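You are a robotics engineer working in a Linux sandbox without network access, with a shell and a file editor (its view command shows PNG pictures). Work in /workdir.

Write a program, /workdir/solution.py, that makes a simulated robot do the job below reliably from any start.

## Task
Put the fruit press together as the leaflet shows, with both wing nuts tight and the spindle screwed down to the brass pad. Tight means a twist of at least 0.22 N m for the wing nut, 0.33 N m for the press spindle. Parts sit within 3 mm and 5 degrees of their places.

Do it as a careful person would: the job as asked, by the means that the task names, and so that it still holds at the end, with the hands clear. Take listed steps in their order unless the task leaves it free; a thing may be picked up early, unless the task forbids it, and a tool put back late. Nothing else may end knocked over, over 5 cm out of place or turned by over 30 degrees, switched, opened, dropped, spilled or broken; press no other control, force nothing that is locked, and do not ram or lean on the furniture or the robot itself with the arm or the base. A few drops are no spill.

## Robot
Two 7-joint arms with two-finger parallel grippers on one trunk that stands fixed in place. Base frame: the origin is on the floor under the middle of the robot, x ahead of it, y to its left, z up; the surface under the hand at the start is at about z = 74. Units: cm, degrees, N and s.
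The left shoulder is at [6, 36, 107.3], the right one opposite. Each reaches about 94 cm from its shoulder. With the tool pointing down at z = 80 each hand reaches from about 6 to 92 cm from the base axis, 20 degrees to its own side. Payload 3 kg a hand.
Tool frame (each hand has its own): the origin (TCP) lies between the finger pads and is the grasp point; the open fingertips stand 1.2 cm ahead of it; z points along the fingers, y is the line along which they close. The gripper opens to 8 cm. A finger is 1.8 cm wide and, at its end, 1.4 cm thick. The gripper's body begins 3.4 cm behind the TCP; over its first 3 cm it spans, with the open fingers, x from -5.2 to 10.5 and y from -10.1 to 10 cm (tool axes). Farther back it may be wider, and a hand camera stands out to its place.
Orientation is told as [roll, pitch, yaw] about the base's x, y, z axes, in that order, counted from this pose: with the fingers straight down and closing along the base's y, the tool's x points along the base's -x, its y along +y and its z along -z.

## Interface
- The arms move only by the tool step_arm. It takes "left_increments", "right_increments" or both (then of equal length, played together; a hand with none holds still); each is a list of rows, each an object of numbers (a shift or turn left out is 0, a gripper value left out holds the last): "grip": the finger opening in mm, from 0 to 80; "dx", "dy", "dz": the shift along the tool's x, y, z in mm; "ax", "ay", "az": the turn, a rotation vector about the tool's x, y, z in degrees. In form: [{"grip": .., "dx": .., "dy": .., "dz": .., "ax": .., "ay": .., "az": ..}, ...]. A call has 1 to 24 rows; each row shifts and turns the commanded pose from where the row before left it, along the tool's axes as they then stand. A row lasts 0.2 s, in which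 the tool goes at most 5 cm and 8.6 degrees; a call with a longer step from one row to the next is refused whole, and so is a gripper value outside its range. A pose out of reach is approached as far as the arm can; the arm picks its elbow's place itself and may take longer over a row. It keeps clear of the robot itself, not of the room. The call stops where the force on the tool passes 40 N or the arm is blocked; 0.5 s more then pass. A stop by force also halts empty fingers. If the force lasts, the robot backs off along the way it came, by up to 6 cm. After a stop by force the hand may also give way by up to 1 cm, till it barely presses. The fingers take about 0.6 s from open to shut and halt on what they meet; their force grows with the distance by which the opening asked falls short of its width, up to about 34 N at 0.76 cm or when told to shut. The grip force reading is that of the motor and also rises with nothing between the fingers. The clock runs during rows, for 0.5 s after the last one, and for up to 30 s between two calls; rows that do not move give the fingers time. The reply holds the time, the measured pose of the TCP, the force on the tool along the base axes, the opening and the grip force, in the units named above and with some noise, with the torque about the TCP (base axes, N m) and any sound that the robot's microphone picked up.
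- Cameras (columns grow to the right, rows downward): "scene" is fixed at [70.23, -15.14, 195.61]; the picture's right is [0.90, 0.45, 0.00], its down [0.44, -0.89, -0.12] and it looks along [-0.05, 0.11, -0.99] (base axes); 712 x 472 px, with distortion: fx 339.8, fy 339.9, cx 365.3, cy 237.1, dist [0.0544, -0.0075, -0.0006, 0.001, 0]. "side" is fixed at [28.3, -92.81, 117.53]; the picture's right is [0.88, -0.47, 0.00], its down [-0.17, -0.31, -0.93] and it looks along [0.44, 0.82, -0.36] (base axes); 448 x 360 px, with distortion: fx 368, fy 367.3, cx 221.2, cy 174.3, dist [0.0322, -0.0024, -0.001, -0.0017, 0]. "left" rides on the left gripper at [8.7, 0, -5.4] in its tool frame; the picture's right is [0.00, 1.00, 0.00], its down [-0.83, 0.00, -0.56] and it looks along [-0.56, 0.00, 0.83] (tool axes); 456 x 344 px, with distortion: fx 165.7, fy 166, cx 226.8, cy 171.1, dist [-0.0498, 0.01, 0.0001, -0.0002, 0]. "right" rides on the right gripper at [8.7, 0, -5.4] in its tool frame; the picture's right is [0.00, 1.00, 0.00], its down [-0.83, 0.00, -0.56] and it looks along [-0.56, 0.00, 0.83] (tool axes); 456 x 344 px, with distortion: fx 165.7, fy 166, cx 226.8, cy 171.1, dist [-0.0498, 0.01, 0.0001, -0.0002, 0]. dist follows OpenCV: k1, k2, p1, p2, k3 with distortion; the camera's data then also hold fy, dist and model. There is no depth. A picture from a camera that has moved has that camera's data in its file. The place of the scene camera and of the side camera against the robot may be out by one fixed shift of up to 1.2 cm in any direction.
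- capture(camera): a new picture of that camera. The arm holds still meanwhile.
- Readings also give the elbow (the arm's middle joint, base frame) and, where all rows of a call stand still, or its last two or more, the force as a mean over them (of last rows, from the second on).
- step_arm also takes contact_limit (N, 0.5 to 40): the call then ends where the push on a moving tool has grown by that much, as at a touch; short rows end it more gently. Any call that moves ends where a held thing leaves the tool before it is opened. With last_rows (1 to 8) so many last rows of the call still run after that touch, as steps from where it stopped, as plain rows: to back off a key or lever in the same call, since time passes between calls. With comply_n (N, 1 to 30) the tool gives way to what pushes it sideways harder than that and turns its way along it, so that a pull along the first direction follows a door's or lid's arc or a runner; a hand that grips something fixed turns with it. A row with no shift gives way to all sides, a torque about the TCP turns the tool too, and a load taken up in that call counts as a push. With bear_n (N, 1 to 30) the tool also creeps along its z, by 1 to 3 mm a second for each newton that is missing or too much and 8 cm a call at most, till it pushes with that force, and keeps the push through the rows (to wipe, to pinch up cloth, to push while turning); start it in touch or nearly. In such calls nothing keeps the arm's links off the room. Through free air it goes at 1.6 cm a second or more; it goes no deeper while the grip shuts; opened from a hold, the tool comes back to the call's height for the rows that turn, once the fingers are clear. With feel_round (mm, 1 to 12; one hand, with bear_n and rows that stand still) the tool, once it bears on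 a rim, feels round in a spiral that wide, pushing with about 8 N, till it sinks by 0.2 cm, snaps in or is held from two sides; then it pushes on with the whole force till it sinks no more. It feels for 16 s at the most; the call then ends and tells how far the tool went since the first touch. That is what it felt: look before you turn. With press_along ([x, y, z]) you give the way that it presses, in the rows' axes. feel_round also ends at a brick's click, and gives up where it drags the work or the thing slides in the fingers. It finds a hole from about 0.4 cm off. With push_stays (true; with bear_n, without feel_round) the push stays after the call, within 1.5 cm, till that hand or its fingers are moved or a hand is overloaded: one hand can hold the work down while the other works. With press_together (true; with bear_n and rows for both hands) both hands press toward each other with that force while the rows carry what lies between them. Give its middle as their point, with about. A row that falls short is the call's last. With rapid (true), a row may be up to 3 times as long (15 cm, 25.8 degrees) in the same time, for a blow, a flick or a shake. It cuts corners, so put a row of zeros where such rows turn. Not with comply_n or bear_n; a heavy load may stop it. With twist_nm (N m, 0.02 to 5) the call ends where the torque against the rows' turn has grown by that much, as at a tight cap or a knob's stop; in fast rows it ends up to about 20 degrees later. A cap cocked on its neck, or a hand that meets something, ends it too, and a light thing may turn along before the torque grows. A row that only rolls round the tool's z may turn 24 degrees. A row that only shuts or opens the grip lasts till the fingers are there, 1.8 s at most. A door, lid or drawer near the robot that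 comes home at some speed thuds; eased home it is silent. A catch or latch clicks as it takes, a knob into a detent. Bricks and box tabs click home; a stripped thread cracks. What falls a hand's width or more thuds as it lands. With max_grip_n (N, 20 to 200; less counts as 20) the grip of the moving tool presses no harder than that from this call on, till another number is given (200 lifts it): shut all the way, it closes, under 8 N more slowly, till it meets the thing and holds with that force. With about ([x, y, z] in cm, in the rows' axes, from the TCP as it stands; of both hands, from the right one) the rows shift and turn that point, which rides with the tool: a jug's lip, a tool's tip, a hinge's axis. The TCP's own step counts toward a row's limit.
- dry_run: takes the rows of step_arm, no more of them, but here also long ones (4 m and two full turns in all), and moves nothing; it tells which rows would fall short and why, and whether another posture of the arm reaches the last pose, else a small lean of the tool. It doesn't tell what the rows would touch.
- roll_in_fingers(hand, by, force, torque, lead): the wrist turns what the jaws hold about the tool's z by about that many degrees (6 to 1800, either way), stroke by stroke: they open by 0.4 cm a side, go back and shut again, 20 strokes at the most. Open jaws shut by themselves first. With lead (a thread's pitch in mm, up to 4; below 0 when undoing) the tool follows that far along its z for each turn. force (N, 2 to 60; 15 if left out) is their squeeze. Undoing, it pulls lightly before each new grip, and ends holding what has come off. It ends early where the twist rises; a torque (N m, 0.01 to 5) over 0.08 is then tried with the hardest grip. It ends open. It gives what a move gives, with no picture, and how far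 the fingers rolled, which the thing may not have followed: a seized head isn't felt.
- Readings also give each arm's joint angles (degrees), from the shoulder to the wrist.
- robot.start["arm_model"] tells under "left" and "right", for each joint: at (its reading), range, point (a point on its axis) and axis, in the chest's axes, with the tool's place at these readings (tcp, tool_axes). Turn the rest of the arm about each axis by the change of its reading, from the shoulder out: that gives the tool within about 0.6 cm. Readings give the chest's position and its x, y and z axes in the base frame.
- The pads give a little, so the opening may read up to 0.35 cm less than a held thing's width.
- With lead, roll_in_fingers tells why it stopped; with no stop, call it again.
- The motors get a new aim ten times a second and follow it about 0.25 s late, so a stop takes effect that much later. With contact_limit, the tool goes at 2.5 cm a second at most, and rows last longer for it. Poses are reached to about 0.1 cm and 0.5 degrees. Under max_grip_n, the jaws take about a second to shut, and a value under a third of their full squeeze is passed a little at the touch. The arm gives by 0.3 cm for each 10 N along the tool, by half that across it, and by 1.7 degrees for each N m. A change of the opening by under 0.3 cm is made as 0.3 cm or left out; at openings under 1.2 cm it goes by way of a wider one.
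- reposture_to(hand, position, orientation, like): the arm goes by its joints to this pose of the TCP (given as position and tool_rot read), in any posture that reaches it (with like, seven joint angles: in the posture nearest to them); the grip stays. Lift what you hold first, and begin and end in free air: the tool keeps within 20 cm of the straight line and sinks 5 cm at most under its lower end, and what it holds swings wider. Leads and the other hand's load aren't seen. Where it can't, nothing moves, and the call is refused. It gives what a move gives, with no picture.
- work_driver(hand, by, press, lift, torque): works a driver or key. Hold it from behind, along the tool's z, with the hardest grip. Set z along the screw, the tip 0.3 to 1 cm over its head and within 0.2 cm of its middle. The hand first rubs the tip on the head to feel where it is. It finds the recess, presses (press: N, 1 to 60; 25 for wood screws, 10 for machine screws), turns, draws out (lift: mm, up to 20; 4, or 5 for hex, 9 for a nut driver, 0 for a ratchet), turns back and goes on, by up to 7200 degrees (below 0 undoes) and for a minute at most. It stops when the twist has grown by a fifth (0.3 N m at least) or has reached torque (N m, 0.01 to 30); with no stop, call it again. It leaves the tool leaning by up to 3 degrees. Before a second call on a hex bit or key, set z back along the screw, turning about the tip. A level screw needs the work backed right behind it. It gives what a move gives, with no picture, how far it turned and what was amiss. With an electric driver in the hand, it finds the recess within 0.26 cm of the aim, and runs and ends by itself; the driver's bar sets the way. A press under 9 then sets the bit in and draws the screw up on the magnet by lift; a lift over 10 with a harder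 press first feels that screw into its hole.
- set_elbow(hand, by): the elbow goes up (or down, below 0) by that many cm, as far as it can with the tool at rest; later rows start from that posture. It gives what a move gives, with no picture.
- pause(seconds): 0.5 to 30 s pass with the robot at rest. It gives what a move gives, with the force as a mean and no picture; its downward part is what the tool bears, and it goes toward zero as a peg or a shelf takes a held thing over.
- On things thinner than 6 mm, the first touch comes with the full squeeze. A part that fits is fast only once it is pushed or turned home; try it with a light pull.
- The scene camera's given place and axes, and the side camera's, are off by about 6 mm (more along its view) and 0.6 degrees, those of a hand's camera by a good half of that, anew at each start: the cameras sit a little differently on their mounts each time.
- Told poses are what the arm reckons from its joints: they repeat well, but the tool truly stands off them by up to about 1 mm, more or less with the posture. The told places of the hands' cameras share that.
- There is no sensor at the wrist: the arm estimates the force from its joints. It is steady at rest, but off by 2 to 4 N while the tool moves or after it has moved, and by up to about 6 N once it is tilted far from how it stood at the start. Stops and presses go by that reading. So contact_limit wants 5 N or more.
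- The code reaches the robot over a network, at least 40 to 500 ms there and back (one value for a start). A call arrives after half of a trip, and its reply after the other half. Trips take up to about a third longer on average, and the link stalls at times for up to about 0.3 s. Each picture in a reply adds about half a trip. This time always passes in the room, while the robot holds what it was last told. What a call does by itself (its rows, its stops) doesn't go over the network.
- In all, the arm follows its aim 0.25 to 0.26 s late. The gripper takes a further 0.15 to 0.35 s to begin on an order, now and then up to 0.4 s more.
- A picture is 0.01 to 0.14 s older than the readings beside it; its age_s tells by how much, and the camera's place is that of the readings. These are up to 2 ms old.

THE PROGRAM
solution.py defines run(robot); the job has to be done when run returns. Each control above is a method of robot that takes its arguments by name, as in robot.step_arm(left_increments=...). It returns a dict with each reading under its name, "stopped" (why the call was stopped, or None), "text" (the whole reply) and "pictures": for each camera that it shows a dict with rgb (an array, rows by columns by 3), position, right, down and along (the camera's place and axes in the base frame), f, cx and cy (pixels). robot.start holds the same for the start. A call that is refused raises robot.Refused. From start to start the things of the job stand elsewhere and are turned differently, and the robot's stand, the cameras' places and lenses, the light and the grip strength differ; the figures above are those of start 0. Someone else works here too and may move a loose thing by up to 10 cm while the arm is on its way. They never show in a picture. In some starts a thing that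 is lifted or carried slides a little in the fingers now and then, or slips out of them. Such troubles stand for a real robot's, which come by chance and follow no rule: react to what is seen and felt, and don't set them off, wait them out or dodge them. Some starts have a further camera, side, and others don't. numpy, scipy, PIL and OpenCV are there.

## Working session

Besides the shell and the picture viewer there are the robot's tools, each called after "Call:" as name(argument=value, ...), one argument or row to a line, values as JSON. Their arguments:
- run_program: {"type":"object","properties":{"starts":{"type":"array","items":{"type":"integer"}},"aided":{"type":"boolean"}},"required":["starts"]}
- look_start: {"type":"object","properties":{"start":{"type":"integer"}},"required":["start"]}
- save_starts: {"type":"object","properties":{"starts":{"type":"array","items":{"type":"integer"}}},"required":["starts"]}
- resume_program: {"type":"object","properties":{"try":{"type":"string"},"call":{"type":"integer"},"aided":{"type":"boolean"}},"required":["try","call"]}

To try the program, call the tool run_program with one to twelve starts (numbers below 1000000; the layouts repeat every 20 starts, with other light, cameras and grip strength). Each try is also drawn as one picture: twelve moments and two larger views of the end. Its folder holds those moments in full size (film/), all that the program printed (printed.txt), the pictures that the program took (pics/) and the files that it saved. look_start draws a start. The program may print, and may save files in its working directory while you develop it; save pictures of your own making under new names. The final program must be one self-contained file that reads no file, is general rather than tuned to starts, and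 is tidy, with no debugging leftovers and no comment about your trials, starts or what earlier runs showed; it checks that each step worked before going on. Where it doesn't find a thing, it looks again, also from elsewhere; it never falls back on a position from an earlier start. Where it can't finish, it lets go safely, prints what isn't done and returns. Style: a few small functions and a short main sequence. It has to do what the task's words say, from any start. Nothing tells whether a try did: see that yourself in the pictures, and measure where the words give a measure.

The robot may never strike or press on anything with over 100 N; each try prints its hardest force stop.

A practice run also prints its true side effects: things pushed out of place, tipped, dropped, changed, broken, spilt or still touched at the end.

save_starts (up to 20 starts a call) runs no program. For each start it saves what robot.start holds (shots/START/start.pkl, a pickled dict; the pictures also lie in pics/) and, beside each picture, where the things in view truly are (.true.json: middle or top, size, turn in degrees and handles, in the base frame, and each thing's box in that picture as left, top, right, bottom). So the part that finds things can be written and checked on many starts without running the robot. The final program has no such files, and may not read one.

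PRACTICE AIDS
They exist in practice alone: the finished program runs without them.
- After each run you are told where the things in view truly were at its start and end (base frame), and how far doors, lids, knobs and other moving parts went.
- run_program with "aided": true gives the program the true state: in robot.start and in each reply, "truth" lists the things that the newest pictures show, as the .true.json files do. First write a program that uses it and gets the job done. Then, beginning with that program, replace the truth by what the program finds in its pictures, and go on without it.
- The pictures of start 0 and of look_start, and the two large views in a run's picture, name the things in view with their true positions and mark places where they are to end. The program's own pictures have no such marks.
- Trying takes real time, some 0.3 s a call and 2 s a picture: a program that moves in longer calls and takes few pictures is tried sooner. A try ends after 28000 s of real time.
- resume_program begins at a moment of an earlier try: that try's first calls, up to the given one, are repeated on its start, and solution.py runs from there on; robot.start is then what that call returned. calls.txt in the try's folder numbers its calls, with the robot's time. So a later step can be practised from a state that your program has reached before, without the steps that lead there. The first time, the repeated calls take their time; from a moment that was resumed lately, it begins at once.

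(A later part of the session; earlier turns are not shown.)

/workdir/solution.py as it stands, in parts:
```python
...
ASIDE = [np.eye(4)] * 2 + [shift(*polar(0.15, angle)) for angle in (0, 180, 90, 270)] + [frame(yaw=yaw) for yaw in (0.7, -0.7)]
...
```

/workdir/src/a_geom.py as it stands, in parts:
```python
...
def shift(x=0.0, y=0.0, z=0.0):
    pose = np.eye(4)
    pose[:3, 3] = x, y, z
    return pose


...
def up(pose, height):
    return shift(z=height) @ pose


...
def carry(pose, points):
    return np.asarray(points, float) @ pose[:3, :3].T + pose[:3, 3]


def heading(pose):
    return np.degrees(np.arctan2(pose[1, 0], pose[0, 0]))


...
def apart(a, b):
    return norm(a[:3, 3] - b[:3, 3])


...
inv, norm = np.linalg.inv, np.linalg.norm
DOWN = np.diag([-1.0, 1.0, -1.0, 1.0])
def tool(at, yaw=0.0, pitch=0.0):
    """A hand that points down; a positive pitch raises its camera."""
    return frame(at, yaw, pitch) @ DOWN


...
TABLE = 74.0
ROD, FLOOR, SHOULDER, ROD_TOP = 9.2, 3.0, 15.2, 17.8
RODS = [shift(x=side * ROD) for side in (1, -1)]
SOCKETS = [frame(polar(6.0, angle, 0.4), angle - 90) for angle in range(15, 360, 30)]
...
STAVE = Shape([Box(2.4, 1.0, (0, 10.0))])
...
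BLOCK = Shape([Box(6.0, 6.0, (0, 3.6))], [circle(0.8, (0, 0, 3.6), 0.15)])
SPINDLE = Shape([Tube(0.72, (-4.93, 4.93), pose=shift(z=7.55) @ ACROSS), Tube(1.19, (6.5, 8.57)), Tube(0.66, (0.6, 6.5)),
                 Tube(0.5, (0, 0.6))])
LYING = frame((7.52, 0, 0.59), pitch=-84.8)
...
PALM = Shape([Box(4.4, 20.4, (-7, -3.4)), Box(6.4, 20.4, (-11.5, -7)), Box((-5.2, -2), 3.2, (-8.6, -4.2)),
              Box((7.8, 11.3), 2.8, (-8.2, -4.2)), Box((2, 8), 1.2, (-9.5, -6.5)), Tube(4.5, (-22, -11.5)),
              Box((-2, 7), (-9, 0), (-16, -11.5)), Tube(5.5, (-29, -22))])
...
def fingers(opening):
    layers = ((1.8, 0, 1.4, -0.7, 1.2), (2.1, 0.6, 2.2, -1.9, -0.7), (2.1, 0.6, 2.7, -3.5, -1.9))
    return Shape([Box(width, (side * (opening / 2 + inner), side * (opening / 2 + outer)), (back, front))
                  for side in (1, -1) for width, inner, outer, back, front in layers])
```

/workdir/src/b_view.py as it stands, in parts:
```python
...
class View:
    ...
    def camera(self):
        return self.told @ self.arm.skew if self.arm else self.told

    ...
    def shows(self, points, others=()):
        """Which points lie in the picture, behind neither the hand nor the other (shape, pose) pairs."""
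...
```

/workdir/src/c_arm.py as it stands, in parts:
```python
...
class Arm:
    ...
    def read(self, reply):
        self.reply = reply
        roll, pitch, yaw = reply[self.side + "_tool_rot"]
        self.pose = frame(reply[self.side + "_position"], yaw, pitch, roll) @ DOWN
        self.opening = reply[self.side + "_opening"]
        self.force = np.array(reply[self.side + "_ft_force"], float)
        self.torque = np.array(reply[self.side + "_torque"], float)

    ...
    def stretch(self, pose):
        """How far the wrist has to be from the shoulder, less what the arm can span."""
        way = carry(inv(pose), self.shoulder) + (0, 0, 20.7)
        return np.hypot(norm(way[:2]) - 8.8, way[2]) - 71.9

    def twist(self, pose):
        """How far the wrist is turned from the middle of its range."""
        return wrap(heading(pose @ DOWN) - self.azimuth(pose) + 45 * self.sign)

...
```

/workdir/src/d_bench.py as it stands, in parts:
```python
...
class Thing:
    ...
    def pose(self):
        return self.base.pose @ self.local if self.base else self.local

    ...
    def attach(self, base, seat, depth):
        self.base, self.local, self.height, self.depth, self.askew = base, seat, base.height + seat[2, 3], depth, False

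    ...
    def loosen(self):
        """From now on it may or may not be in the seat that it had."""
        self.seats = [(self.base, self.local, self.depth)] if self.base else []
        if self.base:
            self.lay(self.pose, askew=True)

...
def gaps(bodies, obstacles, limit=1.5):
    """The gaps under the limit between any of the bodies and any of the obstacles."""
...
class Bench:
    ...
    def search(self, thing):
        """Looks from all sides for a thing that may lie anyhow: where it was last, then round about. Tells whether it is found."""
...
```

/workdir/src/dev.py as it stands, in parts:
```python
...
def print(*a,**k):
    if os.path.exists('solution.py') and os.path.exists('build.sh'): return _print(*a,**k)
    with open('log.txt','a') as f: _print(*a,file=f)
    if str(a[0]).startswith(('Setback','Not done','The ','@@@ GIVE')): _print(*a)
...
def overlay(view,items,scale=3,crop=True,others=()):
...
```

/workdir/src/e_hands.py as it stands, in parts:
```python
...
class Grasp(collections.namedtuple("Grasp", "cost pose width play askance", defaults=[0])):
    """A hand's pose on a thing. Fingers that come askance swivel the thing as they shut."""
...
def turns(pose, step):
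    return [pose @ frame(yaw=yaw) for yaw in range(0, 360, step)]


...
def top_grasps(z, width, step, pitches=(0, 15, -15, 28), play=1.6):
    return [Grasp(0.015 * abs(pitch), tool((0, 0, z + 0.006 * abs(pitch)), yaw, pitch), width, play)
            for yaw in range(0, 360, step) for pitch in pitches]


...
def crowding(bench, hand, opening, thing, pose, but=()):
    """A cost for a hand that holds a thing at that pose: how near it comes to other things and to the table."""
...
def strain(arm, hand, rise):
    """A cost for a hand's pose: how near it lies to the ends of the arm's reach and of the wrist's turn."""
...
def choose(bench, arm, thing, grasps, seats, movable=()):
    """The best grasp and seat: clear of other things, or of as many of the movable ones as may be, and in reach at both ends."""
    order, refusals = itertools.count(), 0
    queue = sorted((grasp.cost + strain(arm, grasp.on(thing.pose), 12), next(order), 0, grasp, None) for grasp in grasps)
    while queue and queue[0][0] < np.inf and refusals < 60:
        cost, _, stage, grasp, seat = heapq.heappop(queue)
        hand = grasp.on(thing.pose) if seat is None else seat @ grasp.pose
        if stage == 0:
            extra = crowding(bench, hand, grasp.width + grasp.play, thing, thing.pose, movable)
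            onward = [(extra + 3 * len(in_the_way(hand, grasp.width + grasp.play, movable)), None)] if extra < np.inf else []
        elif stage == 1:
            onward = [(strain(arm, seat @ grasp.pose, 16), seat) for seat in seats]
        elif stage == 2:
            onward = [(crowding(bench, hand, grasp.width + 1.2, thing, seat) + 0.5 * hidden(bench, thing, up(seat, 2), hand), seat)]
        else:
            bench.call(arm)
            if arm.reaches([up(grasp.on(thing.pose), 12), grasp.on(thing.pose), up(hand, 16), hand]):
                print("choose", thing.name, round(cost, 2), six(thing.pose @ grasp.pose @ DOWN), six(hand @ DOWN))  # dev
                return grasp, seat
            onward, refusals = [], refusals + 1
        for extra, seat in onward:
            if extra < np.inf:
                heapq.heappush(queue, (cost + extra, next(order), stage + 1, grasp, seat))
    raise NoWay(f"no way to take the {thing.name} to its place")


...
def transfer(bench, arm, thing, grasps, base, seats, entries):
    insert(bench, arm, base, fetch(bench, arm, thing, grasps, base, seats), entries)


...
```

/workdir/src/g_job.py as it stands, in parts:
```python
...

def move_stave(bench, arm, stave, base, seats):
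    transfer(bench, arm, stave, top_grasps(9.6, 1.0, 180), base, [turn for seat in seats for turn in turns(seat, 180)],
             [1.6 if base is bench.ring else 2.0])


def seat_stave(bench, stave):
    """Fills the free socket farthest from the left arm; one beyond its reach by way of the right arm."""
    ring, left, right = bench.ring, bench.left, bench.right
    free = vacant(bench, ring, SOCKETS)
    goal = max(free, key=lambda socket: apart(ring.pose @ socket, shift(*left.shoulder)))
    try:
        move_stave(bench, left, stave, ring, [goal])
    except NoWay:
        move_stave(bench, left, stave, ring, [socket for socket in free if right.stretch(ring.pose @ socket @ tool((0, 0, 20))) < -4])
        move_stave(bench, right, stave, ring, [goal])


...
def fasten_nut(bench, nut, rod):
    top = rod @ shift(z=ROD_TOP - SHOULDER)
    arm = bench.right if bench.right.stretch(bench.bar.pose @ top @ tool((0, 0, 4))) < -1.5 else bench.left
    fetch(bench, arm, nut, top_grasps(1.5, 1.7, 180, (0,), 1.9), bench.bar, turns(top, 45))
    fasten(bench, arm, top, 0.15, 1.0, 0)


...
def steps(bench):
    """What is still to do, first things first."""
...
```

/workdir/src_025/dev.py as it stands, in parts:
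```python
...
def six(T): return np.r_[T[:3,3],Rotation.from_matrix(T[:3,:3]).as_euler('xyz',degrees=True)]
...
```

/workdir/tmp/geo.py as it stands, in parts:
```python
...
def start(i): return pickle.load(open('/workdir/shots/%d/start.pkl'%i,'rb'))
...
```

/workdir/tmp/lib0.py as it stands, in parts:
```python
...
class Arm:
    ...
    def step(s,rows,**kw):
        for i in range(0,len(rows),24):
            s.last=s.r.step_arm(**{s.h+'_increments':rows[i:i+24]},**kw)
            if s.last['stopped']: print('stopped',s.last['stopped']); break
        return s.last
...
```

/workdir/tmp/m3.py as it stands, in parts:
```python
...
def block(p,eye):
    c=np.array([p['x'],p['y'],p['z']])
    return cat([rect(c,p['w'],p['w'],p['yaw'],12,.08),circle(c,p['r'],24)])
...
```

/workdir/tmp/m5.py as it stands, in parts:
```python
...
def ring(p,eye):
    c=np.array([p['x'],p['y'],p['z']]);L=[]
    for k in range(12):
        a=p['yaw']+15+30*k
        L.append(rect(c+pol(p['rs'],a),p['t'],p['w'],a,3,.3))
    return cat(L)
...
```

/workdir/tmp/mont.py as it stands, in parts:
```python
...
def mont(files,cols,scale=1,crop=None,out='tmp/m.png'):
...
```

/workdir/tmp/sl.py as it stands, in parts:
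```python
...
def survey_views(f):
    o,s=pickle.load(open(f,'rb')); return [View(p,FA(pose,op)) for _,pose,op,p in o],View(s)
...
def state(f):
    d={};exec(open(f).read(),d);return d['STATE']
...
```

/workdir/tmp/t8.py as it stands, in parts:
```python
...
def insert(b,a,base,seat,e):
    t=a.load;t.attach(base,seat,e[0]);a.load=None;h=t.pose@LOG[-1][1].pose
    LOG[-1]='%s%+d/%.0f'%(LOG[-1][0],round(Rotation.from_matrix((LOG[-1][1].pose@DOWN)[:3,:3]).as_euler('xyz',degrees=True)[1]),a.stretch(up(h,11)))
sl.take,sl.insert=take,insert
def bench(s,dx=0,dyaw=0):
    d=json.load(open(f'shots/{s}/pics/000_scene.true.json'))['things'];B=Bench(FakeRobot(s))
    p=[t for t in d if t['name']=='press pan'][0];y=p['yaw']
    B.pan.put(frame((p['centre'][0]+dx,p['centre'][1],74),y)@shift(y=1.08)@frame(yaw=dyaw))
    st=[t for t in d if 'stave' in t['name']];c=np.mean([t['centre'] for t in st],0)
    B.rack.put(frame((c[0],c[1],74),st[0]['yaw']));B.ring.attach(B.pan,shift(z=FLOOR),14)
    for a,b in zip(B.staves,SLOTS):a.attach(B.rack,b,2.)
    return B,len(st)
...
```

```bash
cd /workdir; python3 - <<'E'
p='src/e_hands.py';s=open(p).read()
s=s.replace('''    order, refusals = itertools.count(), 0
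''','''    def rise(seat):
        return np.clip(TABLE + ROD_TOP + 1.5 - seat[2, 3], 4, 11 if thing.shape is STAVE else 16)

    order, refusals = itertools.count(), 0
''')
s=s.replace("strain(arm, seat @ grasp.pose, 16), seat)","strain(arm, seat @ grasp.pose, rise(seat)), seat)")
s=s.replace("up(hand, 16), hand]","up(hand, rise(seat)), hand]")
open(p,'w').write(s)
p='src/g_job.py';s=open(p).read()
s=s.replace("top_grasps(9.6, 1.0, 180), base","top_grasps(9.6, 1.0, 180, (0, 15, -15, 28, -25, 38, -35)), base")
s=s.replace("top @ tool((0, 0, 4))) < -1.5","top @ tool((0, 0, 6))) < -1")
open(p,'w').write(s)
E
python3 tmp/t8.py 0 3 13 9 1 6 5
```

```text
0 12 [ 73.98   1.34 -93.  ] l+0/-8 r-25/-4 l+0/-8 r+0/-1 l-25/-4 l+0/-8 NOWAY 0s
3 12 [ 74.78  -0.09 -95.  ] l+0/-7 r-25/-4 l+0/-7 r+0/-1 l-25/-2 l+0/-7 NOWAY 0s
13 12 [ 70.68  -3.54 -87.  ] l+0/-8 r+0/-5 l-25/-1 l+0/-8 r+15/-2 l-15/-4 l-25/-10 l+0/-3 l+0/-5 l+0/-8 NOWAY 1s
9 12 [ 68.98 -10.12 -86.  ] l+0/-5 r+15/-4 l+0/-5 r+0/-7 l+0/-5 r+15/-6 l-15/-2 l-25/-7 l+0/-1 l-15/-7 l+0/-7 r+15/-3 l+0/-5 l-25/-12 l+0/-7 l+15/-8 1s
1 12 [ 68.07   1.33 -99.  ] l+0/-3 l+0/-3 l+0/-4 l+0/-13 r+15/-4 l+0/-6 l-25/-16 l+15/-3 l+0/-11 l-25/-19 l+0/-13 l-15/-16 l+0/-14 1s
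6 12 [ 66.88  -2.12 -91.  ] l+0/-2 l+0/-2 l+0/-12 r+15/-5 l+0/-4 l-25/-14 l+0/-6 l+0/-9 l+15/-3 l+0/-12 l-25/-18 l+0/-13 l+15/-15 1s
5 12 [ 63.28  -5.08 -89.  ] l+0/-3 l+0/-4 l+15/-1 l+0/-5 l+38/-18 l+0/-8 l+0/-10 l+15/-5 l+0/-13 l-25/-19 l+0/-15 l+15/-16 0s
```

```bash
cd /workdir; cat > tmp/t9.py <<'E'
from t8 import *
for s in map(int,sys.argv[1:]):
    B,n=bench(s);print=_print
    print('layout',s,'rods',[(B.pan.pose@r)[:2,3] for r in RODS])
    st=B.staves[0]
    for so in sorted(SOCKETS,key=lambda so:-apart(B.ring.pose@so,shift(*B.left.shoulder)))[:8]:
        p=B.ring.pose@so;out=[]
        for A in B.arms:
            r=[]
            for yaw in (0,180):
              for pitch in (0,15,-15,28,-25,38,-35):
                h=p@tool((0,0,9.6+.006*abs(pitch)),yaw,pitch);c=crowding(B,h,2.2,st,p);sn=A.stretch(up(h,11))
                if sn<1.5 and abs(A.twist(h))<175:r.append('%s%+d:%.1f/%d/%.1f'%(A.side[0],pitch,sn,A.twist(h),c))
            out+=r
        print(p[:2,3],round(heading(inv(B.ring.pose)@p)+90),' '.join(out[:9]))
E
python3 tmp/t9.py 0 3 13
```

```text
Traceback (most recent call last):
  File "/workdir/tmp/t9.py", line 3, in <module>
    B,n=bench(s);print=_print
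                       ^^^^^^
NameError: name '_print' is not defined. Did you mean: 'print'?
```

```bash
cd /workdir; sed -i 's/;print=_print/;print=sl._print/' tmp/t9.py; python3 tmp/t9.py 0 3 13
```

```text
layout 0 rods [array([73.5 , -7.84]), array([74.46, 10.53])]
[79.68 -0.51] 75 l-25:1.3/-36/0.0 l-35:1.1/-36/0.1 l+28:1.2/143/0.0 l+38:1.0/143/0.7 r-15:-1.8/1/0.0 r-25:-4.0/1/0.0 r-35:-5.9/1/0.1
[77.99 -3.12] 45 l+15:0.3/-64/inf l+28:-1.0/-64/inf l+38:-1.8/-64/inf l-15:0.3/115/inf l-25:-0.7/115/inf l-35:-1.5/115/inf r+0:-0.6/152/0.3 r+15:-5.8/152/inf r+28:-9.6/152/inf
[79.85  2.59] 105 l+0:1.2/-8/0.0 l-15:-2.0/-8/0.0 l-25:-3.9/-8/0.0 l-35:-5.5/-8/0.1 l+0:1.2/171/0.0 l+15:-2.0/171/0.0 l+28:-4.4/171/0.0 l+38:-5.9/171/0.7 r+28:1.1/-150/0.0
[75.23 -4.53] 15 l+0:0.4/-92/inf l+15:-3.6/-92/inf l+28:-6.6/-92/inf l+38:-8.5/-92/inf l+0:0.4/87/inf l-15:-3.6/87/inf l-25:-5.9/87/inf l-35:-8.0/87/inf r+0:-3.7/122/inf
[78.44  5.36] 135 l+0:-1.1/19/0.4 l-15:-6.0/19/inf l-25:-8.9/19/inf l-35:-11.3/19/inf l+0:-1.1/-160/0.3 l+15:-6.0/-160/inf l+28:-9.7/-160/inf l+38:-11.9/-160/inf r-35:1.4/-122/inf
[72.12 -4.36] -15 l+0:-2.3/-121/inf l+15:-7.6/-121/0.8 l+28:-11.5/-121/0.4 l+38:-13.8/-121/0.5 l+0:-2.3/58/inf l-15:-7.6/58/0.8 l-25:-10.6/58/0.4 l-35:-13.2/58/0.4 r+0:-6.4/91/inf
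[75.83  7.05] 165 l+0:-4.1/49/inf l-15:-9.6/49/inf l-25:-12.7/49/inf l-35:-15.3/49/inf l+0:-4.1/-130/inf l+15:-9.6/-130/inf l+28:-13.6/-130/inf l+38:-15.9/-130/inf r-15:-1.3/-94/inf
[69.52 -2.67] -45 l+0:-5.4/-151/0.4 l+15:-10.6/-151/0.0 l-15:0.3/-151/inf l+28:-14.4/-151/0.0 l+38:-16.8/-151/0.0 l+0:-5.4/28/0.3 l+15:0.3/28/inf l-15:-10.6/28/0.0 l-25:-13.6/28/0.0
layout 3 rods [array([73.97, -9.26]), array([75.58,  9.07])]
[80.41 -2.15] 75 r-15:-1.9/0/0.0 r-25:-4.1/0/0.0 r-35:-6.0/0/0.1
[78.63 -4.69] 45 l+28:0.2/-65/inf l+38:-0.7/-65/inf l-25:0.5/114/inf l-35:-0.5/114/inf r+0:-0.7/151/0.3 r+15:-5.9/151/inf r+28:-9.7/151/inf r+38:-12.0/151/inf r+0:-0.7/-28/0.4
[80.68  0.95] 105 l-15:-0.4/-9/0.0 l-25:-2.3/-9/0.0 l-35:-3.8/-9/0.1 l+15:-0.4/170/0.0 l+28:-2.8/170/0.0 l+38:-4.2/170/0.7 r+28:1.0/-151/0.0 r+38:0.3/-151/0.7 r-25:1.2/28/0.0
[75.82 -6.  ] 15 l+15:-2.4/-93/inf l+28:-5.5/-93/inf l+38:-7.4/-93/inf l-15:-2.4/86/inf l-25:-4.8/86/inf l-35:-6.9/86/inf r+0:-3.7/121/inf r+15:-9.0/121/inf r+28:-12.9/121/inf
[79.37  3.76] 135 l+0:0.4/18/0.4 l-15:-4.5/18/inf l-25:-7.3/18/inf l-35:-9.7/18/inf l+0:0.4/-161/0.3 l+15:-4.5/-161/inf l+28:-8.1/-161/inf l+38:-10.3/-161/inf r+38:1.5/56/inf
[72.72 -5.73] -15 l+0:-1.1/-122/inf l+15:-6.4/-122/0.8 l+28:-10.3/-122/0.4 l+38:-12.6/-122/0.5 l+0:-1.1/57/inf l-15:-6.4/57/0.8 l-25:-9.5/57/0.4 l-35:-12.0/57/0.4 r+0:-6.4/90/inf
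[76.83  5.54] 165 l+0:-2.6/48/inf l-15:-8.1/48/inf l-25:-11.2/48/inf l-35:-13.8/48/inf l+0:-2.6/-131/inf l+15:-8.1/-131/inf l+28:-12.1/-131/inf l+38:-14.4/-131/inf r-15:-1.2/-95/inf
[70.18 -3.95] -45 l+0:-4.1/-153/0.4 l+15:-9.3/-153/0.0 l-15:1.4/-153/inf l+28:-13.1/-153/0.0 l+38:-15.4/-153/0.0 l+0:-4.1/26/0.3 l+15:1.4/26/inf l-15:-9.3/26/0.0 l-25:-12.3/26/0.0
layout 13 rods [array([ 71.16, -12.73]), array([70.2 ,  5.64])]
[75.14 -7.56] 45 l+15:1.0/-54/inf l+28:0.5/-54/inf l+38:0.2/-54/inf l-15:1.0/125/inf l-25:0.6/125/inf l-35:0.2/125/inf r+0:-4.9/160/0.3 r+15:-9.9/160/inf r-15:0.3/160/0.0
[76.55 -4.79] 75 l-15:0.0/-26/0.0 l-25:-0.9/-26/0.0 l-35:-1.7/-26/0.1 l+15:0.0/153/0.0 l+28:-1.1/153/0.0 l+38:-1.9/153/0.7 r+0:-2.6/-170/0.0 r+15:-5.8/-170/0.0 r-15:0.9/-170/0.0
[72.53 -9.25] 15 l+0:0.7/-82/inf l+15:-2.7/-82/inf l+28:-5.1/-82/inf l+38:-6.7/-82/inf l+0:0.7/97/inf l-15:-2.7/97/inf l-25:-4.6/97/inf l-35:-6.3/97/inf r+0:-8.0/131/inf
[76.38 -1.69] 105 l+0:0.0/1/0.0 l-15:-3.9/1/0.0 l-25:-6.2/1/0.0 l-35:-8.1/1/0.1 r+0:-1.5/-142/0.0 r+15:-2.1/-142/0.0 r-15:-0.6/-142/0.0 r+28:-2.5/-142/0.0 r-25:0.1/-142/0.0
[69.43 -9.41] -15 l+0:-1.8/-111/inf l+15:-6.7/-111/0.8 l+28:-10.4/-111/0.4 l+38:-12.7/-111/0.5 l+0:-1.8/68/inf l-15:-6.7/68/0.8 l-25:-9.6/68/0.4 l-35:-12.1/68/0.4 r+0:-10.8/100/inf
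[74.69  0.92] 135 l+0:-2.6/30/0.4 l-15:-7.9/30/inf l-25:-10.9/30/inf l-35:-13.4/30/inf l+0:-2.6/-149/0.3 l+15:-7.9/-149/inf l+28:-11.7/-149/inf l+38:-14.1/-149/inf r+0:-1.8/-115/0.4
[66.66 -8.  ] -45 l+0:-4.8/-141/0.4 l+15:-10.2/-141/0.0 l-15:1.0/-141/inf l+28:-14.2/-141/0.0 l+38:-16.6/-141/0.0 l+0:-4.8/38/0.3 l+15:1.0/38/inf l-15:-10.2/38/0.0 l-25:-13.3/38/0.0
[71.93  2.33] 165 l+0:-5.7/60/inf l+15:-0.0/60/0.8 l-15:-10.9/60/inf l-25:-14.0/60/inf l-35:-16.5/60/inf l+0:-5.7/-119/inf l+15:-10.9/-119/inf l-15:-0.0/-119/0.8 l+28:-14.8/-119/inf
```

```bash
cd /workdir; python3 - <<'E'
p='src/g_job.py';s=open(p).read()
old=s[s.index('def move_stave'):s.index('def seat_stave')]
new='''def move_stave(bench, arm, stave, base, seats):
    grasps = [Grasp(abs(x) + 0.02 * abs(pitch), tool((x, 0, 9.6 + 0.006 * abs(pitch)), yaw, pitch), 1.0, 1.6)
              for x in (0, 0.6, -0.6) for yaw in (0, 180) for pitch in (0, 7, -7, 15, -15, 26, -26, 36)]
    transfer(bench, arm, stave, grasps, base, [turn for seat in seats for turn in turns(seat, 180)], [1.6 if base is bench.ring else 2.0])


'''
s=s.replace(old,new)
open(p,'w').write(s)
E
sed -i "s|LOG\[-1\]='%s%+d/%.0f'%(LOG\[-1\]\[0\],|LOG[-1]='%s%s%+d/%.0f'%(LOG[-1][0],'*' if abs(LOG[-1][1].pose[0,3])>.1 else '',|" tmp/t8.py; python3 tmp/t8.py $(seq 0 19)
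```

```text
0 12 [ 73.98   1.34 -93.  ] l+0/-8 r-26/-4 l+0/-8 r-7/-3 l-15/-2 l+0/-8 r*+0/-3 l-7/-3 l*-7/-5 l*+7/-1 l-7/-8 l-26/-14 l+0/-8 l-7/-10 l+0/-9 2s
1 12 [ 68.07   1.33 -99.  ] l+0/-3 l+0/-3 l+0/-4 l*+7/-2 l+0/-6 l*-7/-11 l+15/-3 l-7/-13 l-26/-20 l+0/-13 l-7/-15 l+0/-14 1s
2 12 [ 51.98  -0.72 -91.  ] l-7/-14 l+0/-15 l+26/-10 l+0/-17 l-26/-26 l+15/-14 l-7/-24 l+26/-13 l+0/-24 l-26/-31 l+0/-26 l-7/-27 1s
3 12 [ 74.78  -0.09 -95.  ] l+0/-7 r-26/-4 l+0/-7 r-7/-3 l-26/-2 l+0/-7 r*+0/-3 l-7/-2 l*-7/-4 l*+0/-2 l-7/-7 l-26/-13 l+0/-7 l-7/-9 l+0/-8 1s
4 12 [ 62.88   1.72 -94.  ] l+0/-7 l+15/-6 l+0/-9 l+15/-5 l+15/-6 l*-7/-15 l+26/-4 l-7/-17 l-26/-24 l+0/-17 l-7/-20 l+0/-19 1s
5 12 [ 63.28  -5.08 -89.  ] l-7/-3 l+0/-4 l+15/-1 l+0/-5 l*-7/-10 l+0/-8 l-7/-12 l+15/-5 l+0/-13 l-26/-20 l+0/-15 l-7/-15 1s
6 12 [ 66.88  -2.12 -91.  ] l-7/-1 l+0/-2 l*+7/-1 l+0/-4 l*-7/-9 l+0/-6 l-7/-12 l+15/-3 l+0/-12 l-26/-19 l+0/-13 l-7/-14 1s
7 12 [56.43  6.21 84.  ] l+0/-15 l+15/-13 l+0/-16 l+26/-10 l+15/-13 l-26/-28 l+26/-11 l-7/-25 l-26/-32 l+0/-25 l-7/-27 l+0/-27 1s
8 12 [ 61.58  -4.8  -90.  ] l-7/-4 l+0/-5 l+15/-3 l+0/-7 l*-7/-11 l+0/-10 l-7/-14 l+26/-3 l+0/-14 l-26/-21 l+0/-16 l-7/-17 1s
9 12 [ 68.98 -10.12 -86.  ] l+0/-5 r+0/-9 l+0/-5 r+0/-7 l+0/-5 r+15/-6 l-15/-2 l-26/-7 l-7/-4 l-7/-5 l*+7/-1 l+0/-5 l-26/-12 l+0/-7 l-7/-8 1s
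10 12 [ 61.38  -5.02 -91.  ] l-7/-4 l+0/-5 l+15/-3 l+0/-7 l*-7/-11 l+0/-9 l-7/-14 l+26/-3 l+0/-14 l-26/-21 l+0/-16 l-7/-17 1s
11 12 [58.72 -4.19 95.  ] l-7/-7 l+0/-8 l+26/-3 l+0/-10 l*-7/-13 l+15/-7 l-7/-16 l+26/-6 l+0/-16 l-26/-23 l+0/-18 l-7/-19 1s
12 12 [63.52 -5.16 88.  ] l-7/-3 l+0/-3 l+15/-1 l+0/-5 l-26/-15 l+0/-8 l-7/-12 l+15/-5 l+0/-13 l-26/-20 l+0/-14 l-7/-15 1s
13 12 [ 70.68  -3.54 -87.  ] l+0/-8 r+0/-5 l-26/-1 l+0/-8 r+15/-2 l-7/-2 l*-7/-5 l-7/-5 l-7/-7 l*+7/-2 l+0/-8 l-26/-15 l+0/-9 l-7/-10 2s
14 12 [ 54.38   6.09 -85.  ] l-7/-16 l+0/-17 l+26/-12 l+7/-17 l-26/-28 l+26/-12 l-7/-26 l+26/-15 l+0/-26 l-26/-33 l+0/-28 l-7/-29 1s
15 12 [ 49.78  -3.56 -88.  ] l-7/-14 l+0/-15 l+26/-10 l+0/-17 l*-7/-20 l+15/-14 l-7/-23 l+26/-14 l+0/-23 l-26/-30 l+0/-25 l-7/-26 1s
16 12 [ 55.58   3.34 -93.  ] l-7/-14 l+7/-14 l+26/-9 l+15/-12 l-26/-27 l+26/-9 l-7/-24 l+26/-11 l+0/-24 l-26/-31 l+0/-26 l-7/-26 1s
17 12 [ 64.04  -3.72 -75.  ] l-7/-4 l+15/-2 l+0/-4 l*-7/-8 l+0/-7 l-7/-11 l+0/-10 l+0/-12 l+26/-4 l+0/-14 l-26/-19 l+0/-15 1s
18 12 [58.06  3.08 -3.  ] l+26/-10 l-7/-13 l*-7/-16 l+0/-14 l-7/-19 l+0/-16 l+0/-19 l+15/-13 l+0/-22 l+26/-14 l+15/-22 l-26/-26 1s
19 12 [ 52.37  -2.95 -82.  ] l-7/-13 l+26/-9 l+0/-14 l*-7/-18 l+0/-16 l-7/-21 l+15/-13 l+0/-21 l+26/-13 l+0/-24 l-26/-28 l-7/-25 1s
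```

```bash
cd /workdir; cat > tmp/t10.py <<'E'
from t8 import *
import t8,re
print=sl._print
lay={int(re.search(r'start(\d+)',k).group(1))%20:v for k,v in pickle.load(open('tmp/layouts.pkl','rb')).items()}
def d(h): return '[%s]'%','.join('%.0f'%v for v in six(h@DOWN)[[0,1,4,5]])
def take(b,a,t,g): L.append('%s:%s'%(t.name,a.side[0])+d(g.on(t.pose)));a.load,a.held=t,inv(g.pose);t.loosen();t.local=None
def insert(b,a,base,seat,e): t=a.load;t.attach(base,seat,e[0]);a.load=None;L[-1]+='>'+d(t.pose@inv(a.held))
def set_down(b,a,p): t=a.load;t.lay(p);a.load=None;L[-1]+='>ASIDE'+d(p@inv(a.held))
def fasten(b,a,top,*k): t=a.load;t.attach(b.bar,up(top,-1),0);a.load=None;L[-1]+='>%.1f'%a.stretch(t.pose@inv(a.held))
sl.take,sl.insert,sl.set_down,sl.fasten=take,insert,set_down,fasten;sl.sight_rods=lambda *a:None
Bench.travel=Bench.sight=lambda *a,**k:None;Arm.look=lambda s:None
for s in map(int,sys.argv[1:]) if len(sys.argv)>1 else sorted(lay):
    B,n=bench(s);t=time.time();L=[]
    for th,p in list(zip(B.things[:12],lay[s]))[1:]:
        if th is not B.rack: th.lay(p)
    B.top=cv2.convexHull(np.vstack([carry(t.pose,t.shape.skin)[:,:2] for t in B.things[:9]]).astype(np.float32))
    for a in B.arms:a.calibrated=True
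    try:
        for _ in range(20):
            name,step,*args=next(steps(B),(None,None))
            if not step:break
            if name=='the staves':
                for a,b in zip(B.staves,SOCKETS):a.attach(B.ring,b,1.6)
            else: step(B,*args)
    except NoWay as e: L.append('NOWAY '+str(e))
    print(s,' '.join(L),'%.0fs'%(time.time()-t))
E
python3 tmp/t10.py
```

```text
0 ring:l[81,38,0,-35]>[68,0,0,-78] hoop:r[82,-27,0,90]>[68,3,0,72] ram:r[78,-49,-15,30]>[74,1,-15,42] pad:r[58,-14,0,60]>[74,1,0,72] bar:r[69,-26,0,90]>[74,1,0,87] nut:r[65,-20,0,80]>-7.3 nut:l[60,-19,0,-30]>-7.4 spindle:r[56,-47,0,30]>ASIDE[64,-22,0,60] spindle:r[62,-18,-20,150]>[61,-40,65,45] spindle:r[60,-40,0,-45]>-2.3 7s
1 ring:l[80,40,0,45]>[62,1,0,-84] hoop:r[72,-20,0,60]>[62,2,0,81] ram:r[73,-44,0,45]>[68,1,0,36] pad:r[65,-20,0,30]>[68,1,0,81] bar:r[59,-26,0,90]>[68,1,0,81] nut:r[49,-21,0,90]>-13.5 nut:r[45,-5,0,70]>-1.8 spindle:r[58,-43,-13,-105]>[51,-40,72,15] spindle:r[50,-40,0,105]>-7.4 7s
2 ring:l[63,41,0,-15]>[58,-1,0,-91] hoop:r[51,-21,0,60]>[46,-1,0,89] ram:r[64,-41,0,45]>[52,-1,0,44] pad:r[30,-39,25,-15]>[52,-1,25,89] bar:r[50,-49,0,65]>[52,-1,0,89] nut:r[33,-32,0,125]>-27.6 nut:r[39,-16,0,140]>-16.3 spindle:r[31,-50,10,34]>ASIDE[49,-49,10,29] spindle:r[50,-44,-20,120]>[36,-40,65,30] spindle:r[35,-40,0,120]>-21.6 9s
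3 ring:l[88,31,-15,-45]>[69,0,-15,-95] hoop:r[81,-22,0,90]>[69,2,0,70] ram:r[85,-45,-15,30]>[75,-0,-15,40] pad:r[62,-30,0,45]>[75,-0,0,70] bar:r[69,-26,0,90]>[75,-0,0,85] nut:r[64,-20,0,105]>-7.4 nut:l[56,7,0,-95]>-5.8 spindle:r[69,-53,5,15]>ASIDE[73,-48,5,0] spindle:r[75,-48,-20,180]>[61,-40,65,45] spindle:r[61,-41,0,-45]>-2.3 5s
4 ring:l[66,49,0,-10]>[69,1,0,-94] hoop:r[62,-20,0,60]>[57,2,0,86] ram:r[64,-39,0,45]>[63,2,0,41] pad:r[73,-46,0,30]>[63,2,0,86] bar:r[52,-24,0,85]>[63,2,0,86] nut:r[40,0,0,70]>-17.3 nut:r[36,6,0,85]>-6.2 spindle:r[49,-48,-20,160]>[41,-41,65,30] spindle:r[40,-41,0,120]>-11.5 11s
5 ring:l[73,23,0,0]>[69,-5,0,-89] hoop:r[71,-26,0,75]>[57,-4,0,76] ram:r[71,-43,0,45]>[63,-5,0,46] pad:r[52,-25,0,60]>[63,-5,0,76] bar:r[61,-36,0,90]>[63,-5,0,91] nut:r[50,-37,0,90]>-19.0 nut:r[46,-23,0,55]>-10.6 spindle:r[59,-58,-20,-105]>[51,-45,65,30] spindle:r[50,-45,0,120]>-14.6 11s
6 ring:l[75,30,0,-75]>[73,-1,0,-76] hoop:r[74,-24,0,60]>[61,-0,0,74] ram:r[84,-43,0,45]>[67,-2,0,44] pad:r[59,-45,0,30]>[67,-2,0,74] bar:r[54,-30,0,65]>[67,-2,0,89] NOWAY no way to move the nut 9s
7 ring:l[60,42,0,-0]>[61,3,0,-126] hoop:r[67,-20,0,60]>[62,6,0,84] ram:r[74,-41,0,45]>[56,6,0,129] pad:r[41,-19,0,75]>[56,6,0,84] bar:r[51,-20,0,95]>[56,6,0,84] nut:r[63,-29,0,110]>-20.9 nut:r[42,-11,0,90]>-7.8 spindle:r[44,-33,0,70]>ASIDE[66,-20,0,60] spindle:r[62,-20,-20,150]>[39,-37,65,45] spindle:r[38,-38,0,-45]>-13.9 12s
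8 ring:l[74,25,0,-20]>[67,-8,0,-120] hoop:r[73,-33,0,45]>[56,-3,0,75] ram:r[77,-54,0,30]>[62,-5,0,45] pad:r[52,-36,0,45]>[62,-5,0,75] bar:r[58,-31,0,95]>[62,-5,0,90] nut:r[65,-57,0,55]>-20.6 nut:r[47,-29,0,70]>-11.7 spindle:r[48,-58,-5,15]>ASIDE[75,-53,-5,60] spindle:r[76,-52,-20,-120]>[50,-45,65,30] spindle:r[50,-46,0,120]>-15.9 11s
9 ring:l[70,20,0,-60]>[63,-12,0,-71] hoop:r[74,-37,0,45]>[75,-11,0,79] ram:r[78,-51,0,30]>[69,-10,0,49] pad:r[53,-36,0,45]>[69,-10,0,64] bar:r[59,-51,0,95]>[69,-10,0,94] nut:r[51,-42,0,110]>-14.6 nut:r[51,-20,0,65]>-8.9 spindle:r[46,-44,0,90]>ASIDE[52,-24,0,60] spindle:r[54,-28,-20,-30]>[50,-51,65,30] spindle:r[50,-51,0,-60]>-11.7 10s
10 ring:l[73,24,0,-65]>[67,-4,0,-76] hoop:r[75,-34,0,45]>[67,-7,0,74] ram:r[66,-55,0,30]>[61,-5,0,44] pad:r[63,-42,0,45]>[61,-5,0,74] bar:r[55,-31,0,90]>[61,-5,0,89] nut:r[45,-24,0,110]>-21.0 nut:r[42,-11,0,100]>-11.9 spindle:r[42,-37,-0,-25]>ASIDE[60,-50,0,30] spindle:r[64,-52,-20,-60]>[46,-45,65,30] spindle:r[45,-45,0,120]>-16.2 13s
11 ring:l[68,35,0,-30]>[64,-7,0,-115] hoop:r[61,-24,0,60]>[53,-3,0,80] ram:r[65,-41,0,45]>[59,-4,0,50] pad:r[43,-38,0,45]>[59,-4,0,80] bar:r[55,-30,0,95]>[59,-4,0,95] nut:r[77,-35,-20,110]>ASIDE[48,-22,-20,60] nut:r[48,-22,0,60]>-22.2 nut:r[38,-44,0,60]>ASIDE[48,-22,0,60] nut:r[48,-22,0,60]>-14.3 spindle:r[42,-58,0,95]>ASIDE[62,-24,0,60] spindle:r[66,-24,-13,-30]>[45,-49,72,25] spindle:r[45,-49,0,115]>-18.0 14s
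18 ring:l[73,35,0,-5]>[61,8,0,-33] hoop:r[63,-18,0,60]>[53,6,0,57] ram:r[78,-38,0,45]>[58,3,0,42] pad:r[67,-38,0,45]>[58,3,0,57] bar:r[56,-24,0,90]>[58,3,0,-3] nut:r[47,-31,0,35]>-8.0 nut:r[46,-19,0,15]>-22.0 spindle:r[63,-47,-20,-65]>[51,-40,65,45] spindle:r[50,-40,0,-45]>-14.6 10s
```

```bash
cd /workdir; cat > tmp/t11.py <<'E'
from t8 import *
import re
print=sl._print
lay={int(re.search(r'start(\d+)',k).group(1))%20:v for k,v in pickle.load(open('tmp/layouts.pkl','rb')).items()}
for s in (0,2,3,6,7,8,9,10,11):
    B,n=bench(s)
    for th,p in list(zip(B.things[:12],lay[s]))[1:]:
        if th is not B.rack: th.lay(p)
    A=B.right
    for t in (B.ring,B.hoop,B.bar,B.ram,B.pad):t.local=None
    if s in (6,11):
      for nut in B.nuts:
        for g in top_grasps(1.5,1.7,180,(0,),1.9):
            h=nut.pose@g.pose;print(s,'nut',six(h@DOWN)[[0,1,5]],'strain',strain(A,h,12),'crowd',crowding(B,h,3.6,nut,nut.pose),[(t.name,gaps([(PALM,h),(fingers(3.6),h)],[(t.shape,t.pose)]).min().round(1)) for t in B.things if t.local is not None and t is not nut and gaps([(PALM,h),(fingers(3.6),h)],[(t.shape,t.pose)]).min()<1])
    for t in B.nuts:t.local=None
    for pitch in (-20,-13):
        h=B.spindle.pose@inv(LYING)@tool((2.7,0,1.6),0,pitch)
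        print(s,six(h@DOWN)[[0,1,5]],'twist %.0f'%A.twist(h),'strain %.1f'%strain(A,h,12),'crowd %.1f'%crowding(B,h,2.9,B.spindle,B.spindle.pose),'palm z %.1f'%(carry(h,PALM.skin)[:,2].min()-74),
          [(t.name,gaps([(PALM,h),(fingers(2.9),h)],[(t.shape,t.pose)]).min().round(1)) for t in B.things if t.local is not None and gaps([(PALM,h),(fingers(2.9),h)],[(t.shape,t.pose)]).min()<1],'block',six(B.block.pose)[:2])
E
python3 tmp/t11.py
```

```text
0 [ 56.32 -44.   120.  ] twist 84 strain 0.1 crowd inf palm z 1.7 [('spindle', np.float64(0.7)), ('block', np.float64(-1.2))] block [ 60.33 -40.33]
0 [ 56.32 -44.   120.  ] twist 84 strain 0.1 crowd inf palm z 3.2 [('spindle', np.float64(0.8)), ('block', np.float64(-1.2))] block [ 60.33 -40.33]
2 [ 32.78 -46.12 125.  ] twist 101 strain 0.1 crowd inf palm z 1.7 [('spindle', np.float64(0.7)), ('block', np.float64(0.1))] block [ 35.33 -40.33]
2 [ 32.78 -46.12 125.  ] twist 101 strain 0.1 crowd inf palm z 3.2 [('spindle', np.float64(0.8)), ('block', np.float64(-0.0))] block [ 35.33 -40.33]
3 [  70.73  -52.37 -165.  ] twist 164 strain inf crowd 0.0 palm z 1.7 [('spindle', np.float64(0.7))] block [ 60.67 -40.67]
3 [  70.73  -52.37 -165.  ] twist 164 strain inf crowd 0.0 palm z 3.2 [('spindle', np.float64(0.8))] block [ 60.67 -40.67]
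6 nut [ 48.67 -11.67  70.  ] strain 0.0046807419178371956 crowd 0.0 []
6 nut [  48.67  -11.67 -110.  ] strain inf crowd 0.0 []
6 nut [ 98.67  25.   175.  ] strain inf crowd inf [('leaflet', np.float64(-3.5))]
6 nut [98.67 25.   -5.  ] strain inf crowd inf [('leaflet', np.float64(-3.5))]
6 [ 55.39 -56.3  165.  ] twist 142 strain 0.3 crowd 0.0 palm z 1.7 [('spindle', np.float64(0.7))] block [ 50.67 -45.67]
6 [ 55.39 -56.3  165.  ] twist 142 strain 0.3 crowd 0.0 palm z 3.2 [('spindle', np.float64(0.8))] block [ 50.67 -45.67]
7 [ 41.13 -34.41 160.  ] twist 112 strain 0.1 crowd inf palm z 1.7 [('spindle', np.float64(0.7)), ('block', np.float64(-1.6))] block [ 38.33 -37.67]
7 [ 41.13 -34.41 160.  ] twist 112 strain 0.1 crowd inf palm z 3.2 [('spindle', np.float64(0.8)), ('block', np.float64(-1.7))] block [ 38.33 -37.67]
8 [  49.39  -57.37 -165.  ] twist 176 strain inf crowd 1.1 palm z 1.7 [('spindle', np.float64(0.7)), ('block', np.float64(0.4))] block [ 50.   -45.67]
8 [  49.39  -57.37 -165.  ] twist 176 strain inf crowd 0.5 palm z 3.2 [('spindle', np.float64(0.8)), ('block', np.float64(0.8))] block [ 50.   -45.67]
9 [ 48.37 -46.67   0.  ] twist -31 strain 0.0 crowd inf palm z 1.7 [('spindle', np.float64(0.7)), ('block', np.float64(-1.2))] block [ 50.   -51.33]
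9 [ 48.37 -46.67   0.  ] twist -31 strain 0.0 crowd inf palm z 3.2 [('spindle', np.float64(0.8)), ('block', np.float64(-1.2))] block [ 50.   -51.33]
10 [  43.19  -40.11 -115.  ] twist -154 strain 0.5 crowd inf palm z 1.7 [('spindle', np.float64(0.7)), ('block', np.float64(-0.1))] block [ 45.33 -45.33]
10 [  43.19  -40.11 -115.  ] twist -154 strain 0.5 crowd inf palm z 3.2 [('spindle', np.float64(0.8)), ('block', np.float64(-0.1))] block [ 45.33 -45.33]
11 nut [ 77.33 -35.   110.  ] strain 0.0641888102235894 crowd inf [('leaflet', np.float64(-0.9))]
11 nut [ 77.33 -35.   -70.  ] strain 0.11581118977641061 crowd inf [('leaflet', np.float64(-0.9))]
11 nut [ 38.33 -44.33  60.  ] strain 0.02943581043396415 crowd inf [('block', np.float64(-0.1))]
11 nut [  38.33  -44.33 -120.  ] strain 0.46184798088675283 crowd inf [('block', np.float64(-0.1))]
11 [ 44.69 -55.76   5.  ] twist -13 strain 0.0 crowd inf palm z 1.7 [('spindle', np.float64(0.7)), ('block', np.float64(-0.8))] block [ 44.67 -49.33]
11 [ 44.69 -55.76   5.  ] twist -13 strain 0.0 crowd inf palm z 3.2 [('spindle', np.float64(0.8)), ('block', np.float64(-0.8))] block [ 44.67 -49.33]
```

```bash
cd /workdir; python3 - <<'E'
import re
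s=open('tmp/t10.py').read()
s=s.replace("lay={int(re.search(r'start(\\d+)',k).group(1))%20:v for k,v in pickle.load(open('tmp/layouts.pkl','rb')).items()}",
"""lay={}
for r in sorted(glob.glob('runs/*_start*')):
    fs=sorted(glob.glob(r+'/state_*.txt'))
    if int(r[5:8])>=24 and len(fs)>3:
        S=state(fs[1])
        if len(S['things'])==24 and S['things'][1][0] is None and S['things'][0][1] is not None: lay[int(r.split('start')[1])%20]=[None if l is None else np.array(l) for b,l in S['things']]""")
s=s.replace("if th is not B.rack: th.lay(p)","if th is not B.rack and p is not None: th.lay(p)")
open('tmp/t10.py','w').write(s)
E
python3 tmp/t10.py | sed 's/ring.*bar:/bar:/'
```

```text
0 bar:r[69,-26,0,90]>[74,1,0,87] nut:r[65,-20,0,60]>-7.3 nut:l[60,-19,0,-30]>-7.4 spindle:r[56,-47,0,30]>ASIDE[64,-22,0,60] spindle:r[62,-18,-20,150]>[61,-40,65,45] spindle:r[60,-40,0,-45]>-2.3 8s
1 bar:r[60,-26,0,90]>[68,1,0,81] nut:r[49,-21,0,75]>-13.5 nut:r[45,-5,0,120]>-1.8 spindle:r[59,-44,-13,-110]>[51,-40,72,15] spindle:r[50,-40,0,105]>-7.4 7s
2 bar:r[50,-49,0,65]>[52,-1,0,89] nut:r[33,-32,0,125]>-27.6 nut:r[39,-16,0,-10]>-16.3 spindle:r[33,-46,-20,125]>[36,-40,65,30] spindle:r[36,-40,0,120]>-21.6 8s
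3 bar:r[70,-26,0,90]>[75,-0,0,85] nut:r[64,-20,0,90]>-7.4 nut:l[56,7,0,-100]>-5.8 spindle:r[69,-53,5,15]>ASIDE[73,-46,5,0] spindle:r[75,-46,-20,180]>[61,-40,65,45] spindle:r[60,-41,0,-45]>-2.3 5s
4 bar:r[52,-24,0,85]>[63,2,0,86] nut:r[40,1,0,30]>-17.3 nut:r[36,5,0,85]>-6.2 spindle:r[49,-48,-20,160]>[41,-41,65,30] spindle:r[40,-41,0,120]>-11.5 12s
5 bar:r[62,-36,0,90]>[63,-5,0,91] nut:r[50,-37,0,90]>-19.0 nut:r[46,-23,0,55]>-10.6 spindle:r[58,-58,-20,-105]>[51,-45,65,30] spindle:r[50,-45,0,120]>-14.6 13s
```

```bash
cd /workdir; cat > tmp/t12.py <<'E'
from t8 import *
import re
print=sl._print
lay={int(re.search(r'start(\d+)',k).group(1))%20:(k,v) for k,v in pickle.load(open('tmp/layouts.pkl','rb')).items()}
ims=[]
for s in (0,7,9,10,11,8):
    k,v=lay[s];V,S=survey_views(k);c=(v[7]@shift(z=4))[:3,3]
    w=min([x for x in V if x.shows(c[None])[0]],key=lambda x:norm(x.camera[:3,3]-c))
    im=overlay(w,[(SPINDLE,v[7]),(BLOCK,v[8])],scale=4);ims.append(cv2.resize(im,(300,int(300*im.shape[0]/im.shape[1])))[:300])
ims=[np.pad(i,((0,300-len(i)),(0,0),(0,0))) for i in ims]
mont(ims,3,scale=1,out='tmp/a.png')
E
python3 tmp/t12.py
```

```text
(no output)
```

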